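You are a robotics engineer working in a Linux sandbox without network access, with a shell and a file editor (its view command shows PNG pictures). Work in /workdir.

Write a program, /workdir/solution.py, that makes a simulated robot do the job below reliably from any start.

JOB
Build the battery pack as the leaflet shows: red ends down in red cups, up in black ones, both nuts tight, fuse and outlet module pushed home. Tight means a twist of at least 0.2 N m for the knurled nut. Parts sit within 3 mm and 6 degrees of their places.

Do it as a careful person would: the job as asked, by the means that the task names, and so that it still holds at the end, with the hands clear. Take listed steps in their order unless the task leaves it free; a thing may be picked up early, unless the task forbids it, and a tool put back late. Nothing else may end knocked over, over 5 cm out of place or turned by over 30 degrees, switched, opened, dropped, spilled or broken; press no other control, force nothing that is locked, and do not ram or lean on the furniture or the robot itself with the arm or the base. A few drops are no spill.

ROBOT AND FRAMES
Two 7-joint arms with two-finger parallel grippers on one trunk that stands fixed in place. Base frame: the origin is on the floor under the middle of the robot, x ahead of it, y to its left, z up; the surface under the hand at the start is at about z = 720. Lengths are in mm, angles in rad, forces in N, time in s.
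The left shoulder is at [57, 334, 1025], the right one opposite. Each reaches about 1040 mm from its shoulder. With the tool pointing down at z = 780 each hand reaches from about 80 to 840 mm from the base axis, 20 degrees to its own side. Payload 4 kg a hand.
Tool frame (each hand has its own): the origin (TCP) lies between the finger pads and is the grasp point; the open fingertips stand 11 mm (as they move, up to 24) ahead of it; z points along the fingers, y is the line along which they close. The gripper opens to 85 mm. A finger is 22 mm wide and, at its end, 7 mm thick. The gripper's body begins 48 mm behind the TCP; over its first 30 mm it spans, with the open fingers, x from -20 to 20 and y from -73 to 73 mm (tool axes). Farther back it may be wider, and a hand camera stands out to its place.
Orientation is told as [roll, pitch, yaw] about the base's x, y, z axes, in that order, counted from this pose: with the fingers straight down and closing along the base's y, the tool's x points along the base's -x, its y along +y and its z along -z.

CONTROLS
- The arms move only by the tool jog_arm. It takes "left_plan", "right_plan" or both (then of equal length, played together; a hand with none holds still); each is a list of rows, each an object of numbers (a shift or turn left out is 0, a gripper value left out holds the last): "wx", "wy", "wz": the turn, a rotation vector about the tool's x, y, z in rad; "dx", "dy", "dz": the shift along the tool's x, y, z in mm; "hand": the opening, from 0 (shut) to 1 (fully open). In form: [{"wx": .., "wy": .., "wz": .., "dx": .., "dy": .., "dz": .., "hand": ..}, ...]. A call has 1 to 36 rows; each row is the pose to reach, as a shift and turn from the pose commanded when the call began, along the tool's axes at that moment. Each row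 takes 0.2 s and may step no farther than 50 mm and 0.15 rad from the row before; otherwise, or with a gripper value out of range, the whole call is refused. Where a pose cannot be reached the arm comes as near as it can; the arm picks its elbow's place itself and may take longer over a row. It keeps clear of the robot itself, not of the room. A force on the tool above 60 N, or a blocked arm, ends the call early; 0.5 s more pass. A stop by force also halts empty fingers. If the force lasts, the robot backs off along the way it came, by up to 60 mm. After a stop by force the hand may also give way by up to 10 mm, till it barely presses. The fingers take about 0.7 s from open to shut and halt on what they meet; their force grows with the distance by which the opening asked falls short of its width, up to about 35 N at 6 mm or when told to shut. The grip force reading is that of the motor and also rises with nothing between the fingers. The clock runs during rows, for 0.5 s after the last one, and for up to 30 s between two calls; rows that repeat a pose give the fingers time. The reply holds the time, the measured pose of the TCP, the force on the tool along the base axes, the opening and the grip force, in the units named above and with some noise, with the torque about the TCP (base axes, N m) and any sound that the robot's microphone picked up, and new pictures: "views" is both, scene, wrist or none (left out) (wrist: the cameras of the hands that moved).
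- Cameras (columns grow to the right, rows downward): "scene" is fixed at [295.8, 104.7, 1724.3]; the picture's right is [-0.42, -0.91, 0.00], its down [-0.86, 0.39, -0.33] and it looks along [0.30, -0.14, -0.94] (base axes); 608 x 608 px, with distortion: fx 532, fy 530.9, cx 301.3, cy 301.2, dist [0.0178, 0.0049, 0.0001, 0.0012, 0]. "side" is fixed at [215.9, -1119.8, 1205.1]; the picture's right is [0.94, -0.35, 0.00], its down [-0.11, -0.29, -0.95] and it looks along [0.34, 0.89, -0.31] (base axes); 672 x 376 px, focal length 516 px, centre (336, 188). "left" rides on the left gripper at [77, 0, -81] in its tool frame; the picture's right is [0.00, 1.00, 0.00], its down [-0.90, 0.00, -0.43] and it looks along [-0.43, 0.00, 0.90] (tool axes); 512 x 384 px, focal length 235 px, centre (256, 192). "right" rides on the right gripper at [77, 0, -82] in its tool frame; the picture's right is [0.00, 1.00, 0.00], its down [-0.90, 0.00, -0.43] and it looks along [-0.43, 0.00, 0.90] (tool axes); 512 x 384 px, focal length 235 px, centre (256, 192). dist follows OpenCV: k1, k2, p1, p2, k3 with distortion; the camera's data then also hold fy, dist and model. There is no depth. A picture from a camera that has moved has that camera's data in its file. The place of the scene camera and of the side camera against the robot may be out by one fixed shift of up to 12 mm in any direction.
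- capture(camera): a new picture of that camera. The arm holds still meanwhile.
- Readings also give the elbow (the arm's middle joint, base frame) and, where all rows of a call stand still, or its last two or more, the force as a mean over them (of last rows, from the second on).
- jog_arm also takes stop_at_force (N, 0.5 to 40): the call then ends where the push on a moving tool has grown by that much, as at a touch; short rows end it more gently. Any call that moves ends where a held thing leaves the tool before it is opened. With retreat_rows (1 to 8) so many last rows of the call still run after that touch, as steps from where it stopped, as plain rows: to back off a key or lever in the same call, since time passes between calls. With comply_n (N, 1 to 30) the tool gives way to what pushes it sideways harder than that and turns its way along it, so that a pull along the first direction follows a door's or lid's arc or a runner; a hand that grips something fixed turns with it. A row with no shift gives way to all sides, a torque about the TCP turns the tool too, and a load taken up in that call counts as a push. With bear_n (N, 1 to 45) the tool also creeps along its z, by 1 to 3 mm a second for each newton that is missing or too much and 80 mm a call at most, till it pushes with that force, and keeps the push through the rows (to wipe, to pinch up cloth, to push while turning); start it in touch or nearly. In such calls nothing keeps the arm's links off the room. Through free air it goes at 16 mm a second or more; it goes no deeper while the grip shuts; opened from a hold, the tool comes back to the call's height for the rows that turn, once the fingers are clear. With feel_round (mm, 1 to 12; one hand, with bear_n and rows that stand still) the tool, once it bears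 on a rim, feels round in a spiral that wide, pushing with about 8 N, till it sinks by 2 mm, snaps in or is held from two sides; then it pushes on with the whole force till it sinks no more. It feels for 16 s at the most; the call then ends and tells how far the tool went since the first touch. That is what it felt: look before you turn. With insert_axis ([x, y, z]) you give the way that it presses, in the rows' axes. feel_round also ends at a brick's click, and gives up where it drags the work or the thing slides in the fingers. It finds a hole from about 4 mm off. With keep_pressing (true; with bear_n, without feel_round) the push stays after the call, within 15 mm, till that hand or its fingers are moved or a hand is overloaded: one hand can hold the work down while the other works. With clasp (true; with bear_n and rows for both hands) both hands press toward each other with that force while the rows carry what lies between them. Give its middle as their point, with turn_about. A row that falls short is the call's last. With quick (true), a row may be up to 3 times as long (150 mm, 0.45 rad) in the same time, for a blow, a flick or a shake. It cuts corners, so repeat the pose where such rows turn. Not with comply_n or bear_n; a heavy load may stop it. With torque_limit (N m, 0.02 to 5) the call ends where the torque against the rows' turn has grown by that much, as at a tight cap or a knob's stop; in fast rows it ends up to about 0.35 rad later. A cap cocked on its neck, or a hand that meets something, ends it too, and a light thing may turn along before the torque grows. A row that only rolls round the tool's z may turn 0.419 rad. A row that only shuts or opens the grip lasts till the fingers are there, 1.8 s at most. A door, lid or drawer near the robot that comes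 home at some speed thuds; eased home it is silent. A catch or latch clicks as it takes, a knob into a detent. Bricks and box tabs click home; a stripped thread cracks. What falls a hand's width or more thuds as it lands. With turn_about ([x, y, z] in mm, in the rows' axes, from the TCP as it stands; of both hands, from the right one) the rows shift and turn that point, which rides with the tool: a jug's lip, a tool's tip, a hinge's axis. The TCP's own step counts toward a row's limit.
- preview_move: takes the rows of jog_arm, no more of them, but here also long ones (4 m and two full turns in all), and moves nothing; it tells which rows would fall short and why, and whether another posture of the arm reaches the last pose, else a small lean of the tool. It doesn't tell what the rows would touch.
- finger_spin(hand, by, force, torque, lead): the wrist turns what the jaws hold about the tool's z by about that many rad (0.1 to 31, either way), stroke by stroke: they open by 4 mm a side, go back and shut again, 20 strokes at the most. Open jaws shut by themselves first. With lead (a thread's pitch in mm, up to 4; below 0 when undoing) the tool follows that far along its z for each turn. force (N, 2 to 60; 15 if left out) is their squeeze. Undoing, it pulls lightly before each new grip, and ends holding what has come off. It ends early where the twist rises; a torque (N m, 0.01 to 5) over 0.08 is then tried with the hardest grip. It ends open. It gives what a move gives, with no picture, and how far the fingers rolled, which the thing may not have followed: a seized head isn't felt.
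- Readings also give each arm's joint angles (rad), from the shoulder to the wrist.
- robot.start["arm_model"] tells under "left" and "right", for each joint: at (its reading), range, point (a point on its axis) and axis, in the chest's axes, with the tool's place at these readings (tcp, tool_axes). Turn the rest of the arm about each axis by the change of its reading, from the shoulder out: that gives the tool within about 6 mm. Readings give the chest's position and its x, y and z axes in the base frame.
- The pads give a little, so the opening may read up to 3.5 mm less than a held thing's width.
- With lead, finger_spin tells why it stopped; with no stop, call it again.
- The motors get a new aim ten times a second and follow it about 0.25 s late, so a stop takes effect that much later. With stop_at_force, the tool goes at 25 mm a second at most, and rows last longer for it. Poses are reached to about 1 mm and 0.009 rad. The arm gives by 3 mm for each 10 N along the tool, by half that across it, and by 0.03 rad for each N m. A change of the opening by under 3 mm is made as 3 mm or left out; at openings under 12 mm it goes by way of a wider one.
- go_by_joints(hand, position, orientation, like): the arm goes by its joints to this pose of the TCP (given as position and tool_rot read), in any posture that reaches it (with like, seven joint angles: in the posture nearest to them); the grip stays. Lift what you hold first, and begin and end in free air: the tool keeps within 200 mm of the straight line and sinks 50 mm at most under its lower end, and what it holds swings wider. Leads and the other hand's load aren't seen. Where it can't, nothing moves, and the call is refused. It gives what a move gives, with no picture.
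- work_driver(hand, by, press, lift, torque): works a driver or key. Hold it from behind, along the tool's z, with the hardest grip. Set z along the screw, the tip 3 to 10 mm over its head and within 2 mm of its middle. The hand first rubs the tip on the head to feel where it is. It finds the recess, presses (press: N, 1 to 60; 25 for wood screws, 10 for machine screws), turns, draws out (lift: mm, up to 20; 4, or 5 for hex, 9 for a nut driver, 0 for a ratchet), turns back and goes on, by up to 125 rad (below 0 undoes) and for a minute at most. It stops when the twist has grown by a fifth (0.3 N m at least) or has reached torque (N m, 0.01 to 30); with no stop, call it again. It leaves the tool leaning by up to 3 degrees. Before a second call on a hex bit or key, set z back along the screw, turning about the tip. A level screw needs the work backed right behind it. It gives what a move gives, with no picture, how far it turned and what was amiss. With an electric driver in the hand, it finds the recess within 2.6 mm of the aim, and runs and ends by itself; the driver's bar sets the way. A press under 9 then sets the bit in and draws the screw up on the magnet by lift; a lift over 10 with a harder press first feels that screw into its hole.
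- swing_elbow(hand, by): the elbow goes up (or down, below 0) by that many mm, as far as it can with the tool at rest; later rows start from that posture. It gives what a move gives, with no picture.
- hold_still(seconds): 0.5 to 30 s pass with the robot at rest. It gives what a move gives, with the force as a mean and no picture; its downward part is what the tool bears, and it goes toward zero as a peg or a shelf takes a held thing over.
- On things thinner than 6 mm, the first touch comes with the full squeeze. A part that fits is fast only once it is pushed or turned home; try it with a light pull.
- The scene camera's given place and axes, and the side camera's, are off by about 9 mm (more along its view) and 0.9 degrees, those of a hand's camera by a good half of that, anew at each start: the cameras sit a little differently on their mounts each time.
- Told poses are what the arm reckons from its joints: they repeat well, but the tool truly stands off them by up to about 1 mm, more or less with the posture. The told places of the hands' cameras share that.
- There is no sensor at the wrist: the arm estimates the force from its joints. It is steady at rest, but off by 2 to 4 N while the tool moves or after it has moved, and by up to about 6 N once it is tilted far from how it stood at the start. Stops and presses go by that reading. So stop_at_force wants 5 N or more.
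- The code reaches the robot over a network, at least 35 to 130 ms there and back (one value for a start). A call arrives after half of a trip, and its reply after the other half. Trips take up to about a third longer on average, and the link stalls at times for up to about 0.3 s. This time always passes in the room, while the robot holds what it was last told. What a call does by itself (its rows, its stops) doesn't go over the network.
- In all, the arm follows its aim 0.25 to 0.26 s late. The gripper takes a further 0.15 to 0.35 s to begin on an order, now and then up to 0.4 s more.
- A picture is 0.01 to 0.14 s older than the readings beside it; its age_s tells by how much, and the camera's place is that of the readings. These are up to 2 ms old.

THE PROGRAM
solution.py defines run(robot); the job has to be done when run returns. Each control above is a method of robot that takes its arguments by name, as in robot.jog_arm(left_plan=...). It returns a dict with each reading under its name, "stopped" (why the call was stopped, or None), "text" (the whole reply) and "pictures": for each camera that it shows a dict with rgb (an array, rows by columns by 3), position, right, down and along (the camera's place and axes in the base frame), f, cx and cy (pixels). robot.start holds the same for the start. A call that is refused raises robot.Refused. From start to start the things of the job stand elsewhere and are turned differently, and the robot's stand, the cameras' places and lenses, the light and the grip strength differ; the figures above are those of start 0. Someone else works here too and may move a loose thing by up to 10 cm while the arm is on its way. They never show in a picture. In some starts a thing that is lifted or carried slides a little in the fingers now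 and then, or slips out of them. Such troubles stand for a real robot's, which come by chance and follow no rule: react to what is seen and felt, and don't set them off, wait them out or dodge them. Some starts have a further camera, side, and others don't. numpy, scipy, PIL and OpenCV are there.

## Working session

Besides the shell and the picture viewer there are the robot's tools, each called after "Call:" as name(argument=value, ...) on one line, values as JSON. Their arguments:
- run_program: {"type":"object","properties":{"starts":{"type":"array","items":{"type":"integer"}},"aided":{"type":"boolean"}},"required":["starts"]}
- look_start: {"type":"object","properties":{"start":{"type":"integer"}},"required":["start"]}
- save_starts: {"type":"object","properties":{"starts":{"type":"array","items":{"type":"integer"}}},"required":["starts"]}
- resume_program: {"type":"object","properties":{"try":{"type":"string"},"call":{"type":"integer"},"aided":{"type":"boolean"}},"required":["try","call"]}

Start 0 reads:
clock: 0.0
left_position: [465.7, 280.4, 1018.7]
left_tool_rot: [-0.002, -0.002, 0.0]
left_force: [0.0, 0.0, 0.0]
left_ft_torque: [0.0, 0.0, 0.0]
left_opening: 85.3
left_finger_force: 0.0
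left_joint angles: [-0.609, 0.466, -1.086, 1.613, 0.424, 1.319, 2.604]
left_elbow: [205.9, 442.9, 1403.0]
right_position: [498.3, -215.9, 1033.8]
right_tool_rot: [0.0, -0.002, 0.002]
right_force: [0.0, 0.0, 0.0]
right_ft_torque: [0.0, 0.0, 0.0]
right_opening: 85.3
right_finger_force: 0.1
right_joint angles: [-0.384, 0.572, -1.089, 1.431, 0.506, 1.438, 2.442]
right_elbow: [263.0, -421.9, 1382.0]
chest position: [0.1, 0.0, 1024.6]
chest axes: [[1.0, -0.0004, 0.0], [0.0004, 1.0, 0.0], [0.0, 0.0, 1.0]]
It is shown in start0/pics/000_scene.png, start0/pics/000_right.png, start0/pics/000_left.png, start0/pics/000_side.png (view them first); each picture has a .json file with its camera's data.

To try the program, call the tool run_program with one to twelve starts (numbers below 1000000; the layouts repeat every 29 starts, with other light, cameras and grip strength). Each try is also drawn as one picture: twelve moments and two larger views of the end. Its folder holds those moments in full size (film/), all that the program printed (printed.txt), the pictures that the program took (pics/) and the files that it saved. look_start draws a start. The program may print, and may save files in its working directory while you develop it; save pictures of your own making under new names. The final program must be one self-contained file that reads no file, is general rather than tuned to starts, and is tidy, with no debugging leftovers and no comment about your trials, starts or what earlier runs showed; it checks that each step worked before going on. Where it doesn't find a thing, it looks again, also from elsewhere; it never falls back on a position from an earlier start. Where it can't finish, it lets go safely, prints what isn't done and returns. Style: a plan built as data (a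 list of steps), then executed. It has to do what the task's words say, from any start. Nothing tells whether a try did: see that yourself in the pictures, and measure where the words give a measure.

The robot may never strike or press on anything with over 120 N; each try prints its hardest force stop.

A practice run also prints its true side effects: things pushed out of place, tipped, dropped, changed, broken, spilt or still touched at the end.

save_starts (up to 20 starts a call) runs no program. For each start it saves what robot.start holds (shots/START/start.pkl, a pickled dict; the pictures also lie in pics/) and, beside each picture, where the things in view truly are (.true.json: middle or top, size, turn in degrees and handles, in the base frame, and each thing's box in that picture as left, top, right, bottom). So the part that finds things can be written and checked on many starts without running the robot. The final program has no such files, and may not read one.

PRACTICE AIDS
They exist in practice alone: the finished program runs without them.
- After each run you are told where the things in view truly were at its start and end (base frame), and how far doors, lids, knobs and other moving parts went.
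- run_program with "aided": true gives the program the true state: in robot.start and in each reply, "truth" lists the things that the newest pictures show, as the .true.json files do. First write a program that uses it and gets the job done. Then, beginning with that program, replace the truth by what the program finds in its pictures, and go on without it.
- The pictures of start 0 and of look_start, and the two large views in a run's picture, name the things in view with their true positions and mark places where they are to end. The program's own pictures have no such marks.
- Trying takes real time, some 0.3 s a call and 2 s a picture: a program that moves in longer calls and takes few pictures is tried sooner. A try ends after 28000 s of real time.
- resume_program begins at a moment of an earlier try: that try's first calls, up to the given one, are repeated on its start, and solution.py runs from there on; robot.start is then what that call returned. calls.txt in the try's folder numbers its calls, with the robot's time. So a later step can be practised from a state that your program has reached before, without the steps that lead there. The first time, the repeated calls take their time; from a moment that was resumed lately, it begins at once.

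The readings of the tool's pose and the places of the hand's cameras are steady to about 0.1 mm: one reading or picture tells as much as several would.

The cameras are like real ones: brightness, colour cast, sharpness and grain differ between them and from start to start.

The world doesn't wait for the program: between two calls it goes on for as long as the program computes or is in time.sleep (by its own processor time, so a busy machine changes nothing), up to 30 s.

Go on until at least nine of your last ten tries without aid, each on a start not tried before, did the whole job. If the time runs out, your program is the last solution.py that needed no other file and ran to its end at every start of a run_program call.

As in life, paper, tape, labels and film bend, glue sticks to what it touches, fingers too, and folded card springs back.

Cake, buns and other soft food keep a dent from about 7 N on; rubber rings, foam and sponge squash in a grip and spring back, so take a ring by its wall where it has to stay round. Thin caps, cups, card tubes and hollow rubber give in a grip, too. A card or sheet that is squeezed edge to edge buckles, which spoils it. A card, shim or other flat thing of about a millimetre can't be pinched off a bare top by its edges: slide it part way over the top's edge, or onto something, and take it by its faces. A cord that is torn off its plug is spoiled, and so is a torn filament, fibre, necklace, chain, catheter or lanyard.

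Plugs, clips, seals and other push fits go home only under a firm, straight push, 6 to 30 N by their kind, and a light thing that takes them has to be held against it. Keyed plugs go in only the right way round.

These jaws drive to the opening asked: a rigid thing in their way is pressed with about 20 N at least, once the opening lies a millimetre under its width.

```bash
cd /workdir; ls -laR . | head -60; cat start0/pics/*.json
```

```text
.:
total 16
drwxr-xr-x  4 agent agent 4096 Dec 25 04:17 .
drwxr-xr-x 22 root  root  4096 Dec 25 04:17 ..
drwxr-xr-x  2 agent agent 4096 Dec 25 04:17 pics
drwxr-xr-x  3 agent agent 4096 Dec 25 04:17 start0

./pics:
total 8
drwxr-xr-x 2 agent agent 4096 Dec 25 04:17 .
drwxr-xr-x 4 agent agent 4096 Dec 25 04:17 ..

./start0:
total 12
drwxr-xr-x 3 agent agent 4096 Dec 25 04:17 .
drwxr-xr-x 4 agent agent 4096 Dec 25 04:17 ..
drwxr-xr-x 2 agent agent 4096 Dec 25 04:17 pics

./start0/pics:
total 1424
drwxr-xr-x 2 agent agent   4096 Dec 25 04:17 .
drwxr-xr-x 3 agent agent   4096 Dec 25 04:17 ..
-rw-r--r-- 1 agent agent    191 Jan  1  1970 000_left.json
-rw-r--r-- 1 agent agent 263689 Jan  1  1970 000_left.png
-rw-r--r-- 1 agent agent    194 Jan  1  1970 000_right.json
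-rw-r--r-- 1 agent agent 307907 Jan  1  1970 000_right.png
-rw-r--r-- 1 agent agent    273 Jan  1  1970 000_scene.json
-rw-r--r-- 1 agent agent 508471 Jan  1  1970 000_scene.png
-rw-r--r-- 1 agent agent    198 Jan  1  1970 000_side.json
-rw-r--r-- 1 agent agent 343264 Jan  1  1970 000_side.png
{"position": [388.8, 281.6, 1099.4], "right": [0.0005, 1.0, -0.0013], "down": [0.9018, 0.0, 0.4321], "along": [0.4321, -0.0014, -0.9018], "f": 235.1, "cx": 256.0, "cy": 192.0, "age_s": 0.091}{"position": [420.5, -216.5, 1115.7], "right": [-0.0011, 1.0, 0.0001], "down": [0.9024, 0.0009, 0.4309], "along": [0.4309, 0.0005, -0.9024], "f": 235.1, "cx": 256.0, "cy": 192.0, "age_s": 0.113}{"position": [295.8, 104.7, 1724.3], "right": [-0.4171, -0.9089, 0.0], "down": [-0.8565, 0.3931, -0.3345], "along": [0.304, -0.1395, -0.9424], "f": 532.0, "cx": 301.3, "cy": 301.2, "fy": 530.9, "dist": [0.0178, 0.0049, 0.0001, 0.0012, 0], "model": "radial", "age_s": 0.118}{"position": [215.9, -1119.8, 1205.1], "right": [0.9358, -0.3527, 0.0], "down": [-0.1082, -0.2871, -0.9518], "along": [0.3356, 0.8906, -0.3068], "f": 516.5, "cx": 336.0, "cy": 188.0, "age_s": 0.093}
```

View /workdir/start0/pics/000_scene.png

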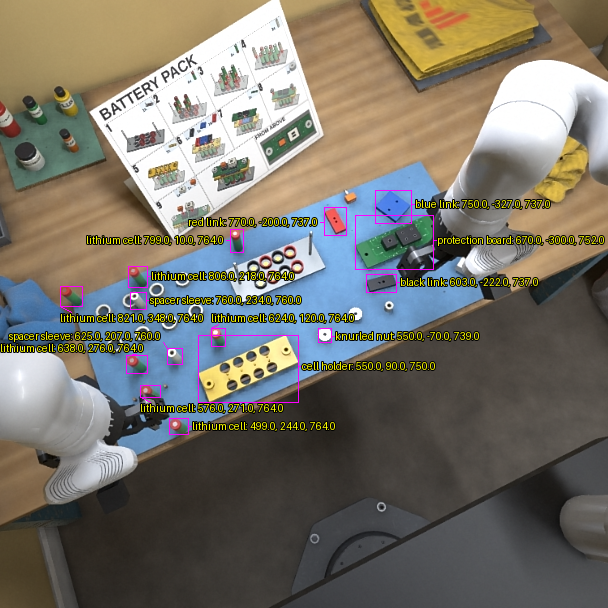

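View /workdir/start0/pics/000_right.png

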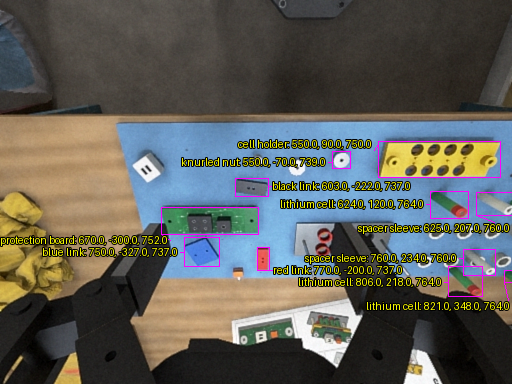

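View /workdir/start0/pics/000_left.png

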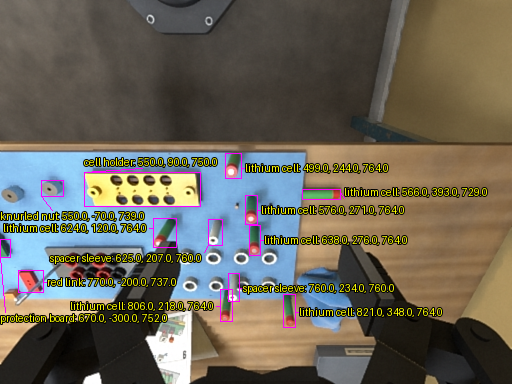

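View /workdir/start0/pics/000_side.png

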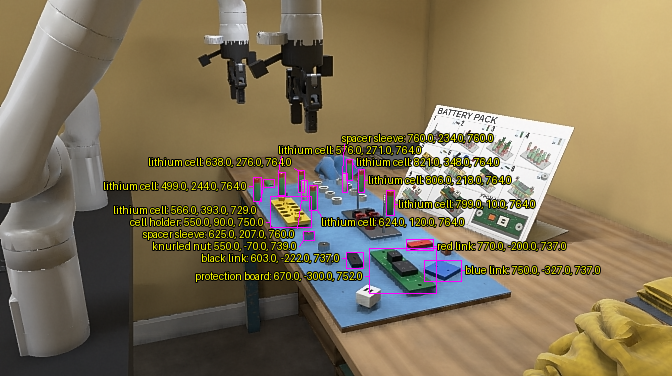

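Call:
save_starts(starts=[0,1,2,3,4,5,6,7,8,9,10,11,12,13,14,15,16,17,18,19])

```text
shots/0: start.pkl, pics/000_scene.true.json, pics/000_right.true.json, pics/000_left.true.json, pics/000_side.true.json
shots/1: start.pkl, pics/000_scene.true.json, pics/000_right.true.json, pics/000_left.true.json, pics/000_side.true.json
shots/2: start.pkl, pics/000_scene.true.json, pics/000_right.true.json, pics/000_left.true.json, pics/000_side.true.json
shots/3: start.pkl, pics/000_scene.true.json, pics/000_right.true.json, pics/000_left.true.json, pics/000_side.true.json
shots/4: start.pkl, pics/000_scene.true.json, pics/000_right.true.json, pics/000_left.true.json, pics/000_side.true.json
shots/5: start.pkl, pics/000_scene.true.json, pics/000_right.true.json, pics/000_left.true.json, pics/000_side.true.json
shots/6: start.pkl, pics/000_scene.true.json, pics/000_right.true.json, pics/000_left.true.json, pics/000_side.true.json
shots/7: start.pkl, pics/000_scene.true.json, pics/000_right.true.json, pics/000_left.true.json, pics/000_side.true.json
shots/8: start.pkl, pics/000_scene.true.json, pics/000_right.true.json, pics/000_left.true.json, pics/000_side.true.json
shots/9: start.pkl, pics/000_scene.true.json, pics/000_right.true.json, pics/000_left.true.json, pics/000_side.true.json
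shots/10: start.pkl, pics/000_scene.true.json, pics/000_right.true.json, pics/000_left.true.json, pics/000_side.true.json
shots/11: start.pkl, pics/000_scene.true.json, pics/000_right.true.json, pics/000_left.true.json, pics/000_side.true.json
shots/12: start.pkl, pics/000_scene.true.json, pics/000_right.true.json, pics/000_left.true.json, pics/000_side.true.json
shots/13: start.pkl, pics/000_scene.true.json, pics/000_right.true.json, pics/000_left.true.json, pics/000_side.true.json
shots/14: start.pkl, pics/000_scene.true.json, pics/000_right.true.json, pics/000_left.true.json, pics/000_side.true.json
shots/15: start.pkl, pics/000_scene.true.json, pics/000_right.true.json, pics/000_left.true.json, pics/000_side.true.json
shots/16: start.pkl, pics/000_scene.true.json, pics/000_right.true.json, pics/000_left.true.json, pics/000_side.true.json
shots/17: start.pkl, pics/000_scene.true.json, pics/000_right.true.json, pics/000_left.true.json, pics/000_side.true.json
shots/18: start.pkl, pics/000_scene.true.json, pics/000_right.true.json, pics/000_left.true.json, pics/000_side.true.json
shots/19: start.pkl, pics/000_scene.true.json, pics/000_right.true.json, pics/000_left.true.json, pics/000_side.true.json
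```

```bash
cd /workdir; ls -R . | head -80; nproc; free -g; python3 -V; python3 -c "import cv2, scipy, numpy; print(cv2.__version__, scipy.__version__, numpy.__version__)"; pip list 2>/dev/null
```

```text
.:
pics
shots
start0

./pics:

./shots:
0
1
10
11
12
13
14
15
16
17
18
19
2
3
4
5
6
7
8
9

./shots/0:
pics
start.pkl

./shots/0/pics:
000_left.json
000_left.png
000_left.true.json
000_right.json
000_right.png
000_right.true.json
000_scene.json
000_scene.png
000_scene.true.json
000_side.json
000_side.png
000_side.true.json

./shots/1:
pics
start.pkl

./shots/1/pics:
000_left.json
000_left.png
000_left.true.json
000_right.json
000_right.png
000_right.true.json
000_scene.json
000_scene.png
000_scene.true.json
000_side.json
000_side.png
000_side.true.json

./shots/10:
pics
start.pkl

./shots/10/pics:
000_left.json
000_left.png
000_left.true.json
000_right.json
000_right.png
000_right.true.json
000_scene.json
000_scene.png
000_scene.true.json
000_side.json
2
               total        used        free      shared  buff/cache   available
Mem:               3           0           3           0           0           3
Swap:              0           0           0
Python 3.13.15
4.12.0 1.16.1 2.3.5
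```

```bash
cd /workdir; cat shots/0/pics/000_scene.true.json; echo; cat shots/0/pics/000_left.true.json; echo;  cat shots/0/pics/000_right.true.json; python3 -c "
import pickle
s=pickle.load(open('shots/0/start.pkl','rb'))
for k,v in s.items():
    if k=='pictures':
        for c,p in v.items(): print(c,{a:(b.shape if hasattr(b,'shape') and b.ndim==3 else b) for a,b in p.items()})
    else: print(k,repr(v))
"
```

```text
{"time_s": 0.0, "things": [{"name": "lithium cell", "centre": [638.0, 276.0, 764.0], "size": [18.0, 18.0, 65.0], "yaw": 136.0, "tilt": 0, "foot_top_z": [732.0, 797.0], "box": [126, 355, 147, 373]}, {"name": "lithium cell", "centre": [821.0, 348.0, 764.0], "size": [18.0, 18.0, 65.0], "yaw": -117.0, "tilt": 0, "foot_top_z": [732.0, 797.0], "box": [60, 286, 82, 306]}, {"name": "lithium cell", "centre": [576.0, 271.0, 764.0], "size": [18.0, 18.0, 65.0], "yaw": -151.0, "tilt": 0, "foot_top_z": [732.0, 797.0], "box": [140, 385, 160, 397]}, {"name": "lithium cell", "centre": [624.0, 120.0, 764.0], "size": [18.0, 18.0, 65.0], "yaw": -120.0, "tilt": 0, "foot_top_z": [732.0, 797.0], "box": [211, 328, 225, 346]}, {"name": "lithium cell", "centre": [499.0, 244.0, 764.0], "size": [18.0, 18.0, 65.0], "yaw": 104.0, "tilt": 0, "foot_top_z": [732.0, 797.0], "box": [169, 418, 188, 434]}, {"name": "lithium cell", "centre": [566.0, 393.0, 729.0], "size": [18.0, 18.0, 65.0], "yaw": -179.0, "tilt": 90, "foot_top_z": [716.0, 742.0]}, {"name": "lithium cell", "centre": [806.0, 218.0, 764.0], "size": [18.0, 18.0, 65.0], "yaw": -4.0, "tilt": 0, "foot_top_z": [732.0, 797.0], "box": [128, 266, 147, 287]}, {"name": "lithium cell", "centre": [799.0, 10.0, 764.0], "size": [18.0, 18.0, 65.0], "yaw": 70.0, "tilt": 0, "foot_top_z": [732.0, 797.0], "box": [230, 229, 243, 252]}, {"name":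 "spacer sleeve", "centre": [625.0, 207.0, 760.0], "size": [16.0, 16.0, 55.0], "yaw": -143.0, "tilt": 0, "foot_top_z": [732.0, 787.0], "box": [167, 348, 182, 364]}, {"name": "spacer sleeve", "centre": [760.0, 234.0, 760.0], "size": [16.0, 16.0, 55.0], "yaw": -135.0, "tilt": 0, "foot_top_z": [732.0, 787.0], "box": [130, 292, 146, 309]}, {"name": "cell holder", "centre": [550.0, 90.0, 750.0], "size": [180.0, 59.0, 20.0], "yaw": -90.0, "tilt": 0, "foot_top_z": [740.0, 760.0], "box": [198, 335, 298, 402]}, {"name": "red link", "centre": [770.0, -200.0, 737.0], "size": [24.0, 56.0, 10.0], "yaw": -90.0, "tilt": 0, "foot_top_z": [732.0, 742.0], "box": [324, 207, 346, 235]}, {"name": "blue link", "centre": [750.0, -327.0, 737.0], "size": [51.0, 56.0, 10.0], "yaw": 114.0, "tilt": 0, "foot_top_z": [732.0, 742.0], "box": [375, 190, 411, 223]}, {"name": "black link", "centre": [603.0, -222.0, 737.0], "size": [24.0, 56.0, 10.0], "yaw": 171.0, "tilt": 0, "foot_top_z": [732.0, 742.0], "box": [366, 274, 396, 292]}, {"name": "protection board", "centre": [670.0, -300.0, 752.0], "size": [180.0, 57.0, 24.0], "yaw": -90.0, "tilt": 0, "foot_top_z": [740.0, 764.0], "box": [355, 215, 433, 269]}, {"name": "knurled nut", "centre": [550.0, -70.0, 739.0], "size": [26.0, 26.0, 15.0], "yaw": -90.0, "tilt": 0, "foot_top_z": [732.0, 747.0], "box": [318, 328, 331, 342]}]}
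{"time_s": 0.0, "things": [{"name": "lithium cell", "centre": [638.0, 276.0, 764.0], "size": [18.0, 18.0, 65.0], "yaw": 136.0, "tilt": 0, "foot_top_z": [732.0, 797.0], "box": [249, 225, 260, 255]}, {"name": "lithium cell", "centre": [821.0, 348.0, 764.0], "size": [18.0, 18.0, 65.0], "yaw": -117.0, "tilt": 0, "foot_top_z": [732.0, 797.0], "box": [283, 294, 295, 327]}, {"name": "lithium cell", "centre": [576.0, 271.0, 764.0], "size": [18.0, 18.0, 65.0], "yaw": -151.0, "tilt": 0, "foot_top_z": [732.0, 797.0], "box": [245, 195, 257, 224]}, {"name": "lithium cell", "centre": [624.0, 120.0, 764.0], "size": [18.0, 18.0, 65.0], "yaw": -120.0, "tilt": 0, "foot_top_z": [732.0, 797.0], "box": [153, 218, 176, 247]}, {"name": "lithium cell", "centre": [499.0, 244.0, 764.0], "size": [18.0, 18.0, 65.0], "yaw": 104.0, "tilt": 0, "foot_top_z": [732.0, 797.0], "box": [225, 153, 241, 178]}, {"name": "lithium cell", "centre": [566.0, 393.0, 729.0], "size": [18.0, 18.0, 65.0], "yaw": -179.0, "tilt": 90, "foot_top_z": [716.0, 742.0], "box": [302, 189, 340, 199]}, {"name": "lithium cell", "centre": [806.0, 218.0, 764.0], "size": [18.0, 18.0, 65.0], "yaw": -4.0, "tilt": 0, "foot_top_z": [732.0, 797.0], "box": [220, 289, 232, 321]}, {"name": "lithium cell", "centre": [799.0, 10.0, 764.0], "size": [18.0, 18.0, 65.0], "yaw": 70.0, "tilt": 0, "foot_top_z": [732.0, 797.0]}, {"name": "spacer sleeve", "centre": [625.0, 207.0, 760.0], "size": [16.0, 16.0, 55.0], "yaw": -143.0, "tilt": 0, "foot_top_z": [732.0, 787.0], "box": [208, 219, 222, 245]}, {"name": "spacer sleeve", "centre": [760.0, 234.0, 760.0], "size": [16.0, 16.0, 55.0], "yaw": -135.0, "tilt": 0, "foot_top_z": [732.0, 787.0], "box": [228, 273, 239, 301]}, {"name": "cell holder", "centre": [550.0, 90.0, 750.0], "size": [180.0, 59.0, 20.0], "yaw":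 -90.0, "tilt": 0, "foot_top_z": [740.0, 760.0], "box": [84, 172, 200, 206]}, {"name": "red link", "centre": [770.0, -200.0, 737.0], "size": [24.0, 56.0, 10.0], "yaw": -90.0, "tilt": 0, "foot_top_z": [732.0, 742.0], "box": [18, 270, 43, 292]}, {"name": "blue link", "centre": [750.0, -327.0, 737.0], "size": [51.0, 56.0, 10.0], "yaw": 114.0, "tilt": 0, "foot_top_z": [732.0, 742.0]}, {"name": "black link", "centre": [603.0, -222.0, 737.0], "size": [24.0, 56.0, 10.0], "yaw": 171.0, "tilt": 0, "foot_top_z": [732.0, 742.0]}, {"name": "protection board", "centre": [670.0, -300.0, 752.0], "size": [180.0, 57.0, 24.0], "yaw": -90.0, "tilt": 0, "foot_top_z": [740.0, 764.0], "box": [0, 239, 10, 257]}, {"name": "knurled nut", "centre": [550.0, -70.0, 739.0], "size": [26.0, 26.0, 15.0], "yaw": -90.0, "tilt": 0, "foot_top_z": [732.0, 747.0], "box": [41, 180, 63, 196]}]}
{"time_s": 0.0, "things": [{"name": "lithium cell", "centre": [638.0, 276.0, 764.0], "size": [18.0, 18.0, 65.0], "yaw": 136.0, "tilt": 0, "foot_top_z": [732.0, 797.0]}, {"name": "lithium cell", "centre": [821.0, 348.0, 764.0], "size": [18.0, 18.0, 65.0], "yaw": -117.0, "tilt": 0, "foot_top_z": [732.0, 797.0], "box": [504, 270, 512, 282]}, {"name": "lithium cell", "centre": [576.0, 271.0, 764.0], "size": [18.0, 18.0, 65.0], "yaw": -151.0, "tilt": 0, "foot_top_z": [732.0, 797.0]}, {"name": "lithium cell", "centre": [624.0, 120.0, 764.0], "size": [18.0, 18.0, 65.0], "yaw": -120.0, "tilt": 0, "foot_top_z": [732.0, 797.0], "box": [430, 191, 468, 218]}, {"name": "lithium cell", "centre": [499.0, 244.0, 764.0], "size": [18.0, 18.0, 65.0], "yaw": 104.0, "tilt": 0, "foot_top_z": [732.0, 797.0]}, {"name": "lithium cell", "centre": [566.0, 393.0, 729.0], "size": [18.0, 18.0, 65.0], "yaw": -179.0, "tilt": 90, "foot_top_z": [716.0,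 742.0]}, {"name": "lithium cell", "centre": [806.0, 218.0, 764.0], "size": [18.0, 18.0, 65.0], "yaw": -4.0, "tilt": 0, "foot_top_z": [732.0, 797.0], "box": [448, 266, 482, 296]}, {"name": "lithium cell", "centre": [799.0, 10.0, 764.0], "size": [18.0, 18.0, 65.0], "yaw": 70.0, "tilt": 0, "foot_top_z": [732.0, 797.0]}, {"name": "spacer sleeve", "centre": [625.0, 207.0, 760.0], "size": [16.0, 16.0, 55.0], "yaw": -143.0, "tilt": 0, "foot_top_z": [732.0, 787.0], "box": [476, 192, 512, 215]}, {"name": "spacer sleeve", "centre": [760.0, 234.0, 760.0], "size": [16.0, 16.0, 55.0], "yaw": -135.0, "tilt": 0, "foot_top_z": [732.0, 787.0], "box": [463, 249, 495, 275]}, {"name": "cell holder", "centre": [550.0, 90.0, 750.0], "size": [180.0, 59.0, 20.0], "yaw": -90.0, "tilt": 0, "foot_top_z": [740.0, 760.0], "box": [378, 141, 500, 177]}, {"name": "red link", "centre": [770.0, -200.0, 737.0], "size": [24.0, 56.0, 10.0], "yaw": -90.0, "tilt": 0, "foot_top_z": [732.0, 742.0], "box": [257, 247, 269, 270]}, {"name": "blue link", "centre": [750.0, -327.0, 737.0], "size": [51.0, 56.0, 10.0], "yaw": 114.0, "tilt": 0, "foot_top_z": [732.0, 742.0], "box": [184, 237, 219, 266]}, {"name": "black link", "centre": [603.0, -222.0, 737.0], "size": [24.0, 56.0, 10.0], "yaw": 171.0, "tilt": 0, "foot_top_z": [732.0, 742.0], "box": [235, 178, 268, 196]}, {"name": "protection board", "centre": [670.0, -300.0, 752.0], "size": [180.0, 57.0, 24.0], "yaw": -90.0, "tilt": 0, "foot_top_z": [740.0, 764.0], "box": [161, 207, 258, 234]}, {"name": "knurled nut", "centre": [550.0, -70.0, 739.0], "size": [26.0, 26.0, 15.0], "yaw": -90.0, "tilt": 0, "foot_top_z": [732.0, 747.0], "box": [332, 151, 350, 168]}]}stopped None
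text 'clock: 0.0\nleft_position: [465.7, 280.4, 1018.7]\nleft_tool_rot: [-0.002, -0.002, 0.0]\nleft_force: [0.0, 0.0, 0.0]\nleft_ft_torque: [0.0, 0.0, 0.0]\nleft_opening: 85.3\nleft_finger_force: 0.0\nleft_joint angles: [-0.609, 0.466, -1.086, 1.613, 0.424, 1.319, 2.604]\nleft_elbow: [205.9, 442.9, 1403.0]\nright_position: [498.3, -215.9, 1033.8]\nright_tool_rot: [0.0, -0.002, 0.002]\nright_force: [0.0, 0.0, 0.0]\nright_ft_torque: [0.0, 0.0, 0.0]\nright_opening: 85.3\nright_finger_force: 0.1\nright_joint angles: [-0.384, 0.572, -1.089, 1.431, 0.506, 1.438, 2.442]\nright_elbow: [263.0, -421.9, 1382.0]\nchest position: [0.1, 0.0, 1024.6]\nchest axes: [[1.0, -0.0004, 0.0], [0.0004, 1.0, 0.0], [0.0, 0.0, 1.0]]'
clock 0.0
left_position [465.7, 280.4, 1018.7]
left_tool_rot [-0.002, -0.002, 0.0]
left_force [0.0, 0.0, 0.0]
left_ft_torque [0.0, 0.0, 0.0]
left_opening 85.3
left_finger_force 0.0
left_joint angles [-0.609, 0.466, -1.086, 1.613, 0.424, 1.319, 2.604]
left_elbow [205.9, 442.9, 1403.0]
right_position [498.3, -215.9, 1033.8]
right_tool_rot [0.0, -0.002, 0.002]
right_force [0.0, 0.0, 0.0]
right_ft_torque [0.0, 0.0, 0.0]
right_opening 85.3
right_finger_force 0.1
right_joint angles [-0.384, 0.572, -1.089, 1.431, 0.506, 1.438, 2.442]
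right_elbow [263.0, -421.9, 1382.0]
chest position [0.1, 0.0, 1024.6]
chest axes [[1.0, -0.0004, 0.0], [0.0004, 1.0, 0.0], [0.0, 0.0, 1.0]]
scene {'position': array([ 295.8,  104.7, 1724.3]), 'right': array([-0.4171, -0.9089,  0.    ]), 'down': array([-0.8565,  0.3931, -0.3345]), 'along': array([ 0.304 , -0.1395, -0.9424]), 'f': 532.0, 'cx': 301.3, 'cy': 301.2, 'fy': 530.9, 'dist': array([0.0178, 0.0049, 0.0001, 0.0012, 0.    ]), 'model': 'radial', 'age_s': 0.118, 'rgb': (608, 608, 3)}
right {'position': array([ 420.5, -216.5, 1115.7]), 'right': array([-1.1e-03,  1.0e+00,  1.0e-04]), 'down': array([9.024e-01, 9.000e-04, 4.309e-01]), 'along': array([ 4.309e-01,  5.000e-04, -9.024e-01]), 'f': 235.1, 'cx': 256.0, 'cy': 192.0, 'age_s': 0.113, 'rgb': (384, 512, 3)}
left {'position': array([ 388.8,  281.6, 1099.4]), 'right': array([ 5.0e-04,  1.0e+00, -1.3e-03]), 'down': array([0.9018, 0.    , 0.4321]), 'along': array([ 0.4321, -0.0014, -0.9018]), 'f': 235.1, 'cx': 256.0, 'cy': 192.0, 'age_s': 0.091, 'rgb': (384, 512, 3)}
side {'position': array([  215.9, -1119.8,  1205.1]), 'right': array([ 0.9358, -0.3527,  0.    ]), 'down': array([-0.1082, -0.2871, -0.9518]), 'along': array([ 0.3356,  0.8906, -0.3068]), 'f': 516.5, 'cx': 336.0, 'cy': 188.0, 'age_s': 0.093, 'rgb': (376, 672, 3)}
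arm_model {'left': {'at': [-0.60947, 0.46688, -1.08472, 1.61216, 0.42324, 1.31877, 2.60351], 'range': [[-3.05433, 3.05433], [-2.19911, 2.19911], [-3.05433, 3.05433], [0.03491, 2.53073], [-3.05433, 3.05433], [-2.04204, 2.04204], [-3.05433, 3.05433]], 'point': [[60.0, 330.0, -128.4], [56.9, 334.4, 0.0], [130.9, 393.8, 187.9], [206.1, 442.7, 378.3], [377.2, 333.9, 329.3], [465.2, 281.2, 303.2], [465.5, 280.8, 135.7]], 'axis': [[0.0, 0.0, -1.0], [-0.5724, 0.82, 0.0], [0.3691, 0.2576, 0.893], [0.3801, 0.835, -0.398], [0.8322, -0.4965, -0.247], [0.5124, 0.8588, 0.0], [0.0021, -0.0012, -1.0]], 'slides': [False, False, False, False, False, False, False], 'tcp': [465.8, 280.6, -6.3], 'tool_axes': [[-1.0, -0.0001, -0.0021], [-0.0001, 1.0, -0.0012], [0.0021, -0.0012, -1.0]]}, 'right': {'at': [-0.38432, 0.57264, -1.08839, 1.43134, 0.5058, 1.43763, 2.44119], 'range': [[-3.05433, 3.05433], [-2.19911, 2.19911], [-3.05433, 3.05433], [0.03491, 2.53073], [-3.05433, 3.05433], [-2.04204, 2.04204], [-3.05433, 3.05433]], 'point': [[60.0, -330.0, -128.4], [58.0, -335.0, 0.0], [161.3, -383.6, 176.8], [263.6, -421.9, 356.7], [418.1, -283.9, 332.3], [498.1, -215.9, 318.3], [498.2, -215.7, 150.8]], 'axis': [[0.0, 0.0, 1.0], [0.375, 0.927, 0.0], [-0.5023, 0.2032, -0.8405], [-0.5163, 0.7092, 0.48], [-0.7567, -0.6403, 0.132], [-0.6459, 0.7634, -0.0004], [-0.0009, -0.0003, 1.0]], 'slides': [False, False, False, False, False, False, False], 'tcp': [498.3, -215.7, 8.8], 'tool_axes': [[-1.0, -0.0018, -0.0009], [-0.0018, 1.0, 0.0003], [0.0009, 0.0003, -1.0]]}}
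```

```bash
cd /workdir; mkdir -p v; python3 -c "
from PIL import Image
im=Image.open('shots/0/pics/000_scene.png')
im.crop((80,0,340,240)).resize((1300,1200),Image.LANCZOS).save('v/a.png')
im.crop((50,170,450,450)).resize((1400,980),Image.LANCZOS).save('v/b.png')
"
```

```text
(no output)
```

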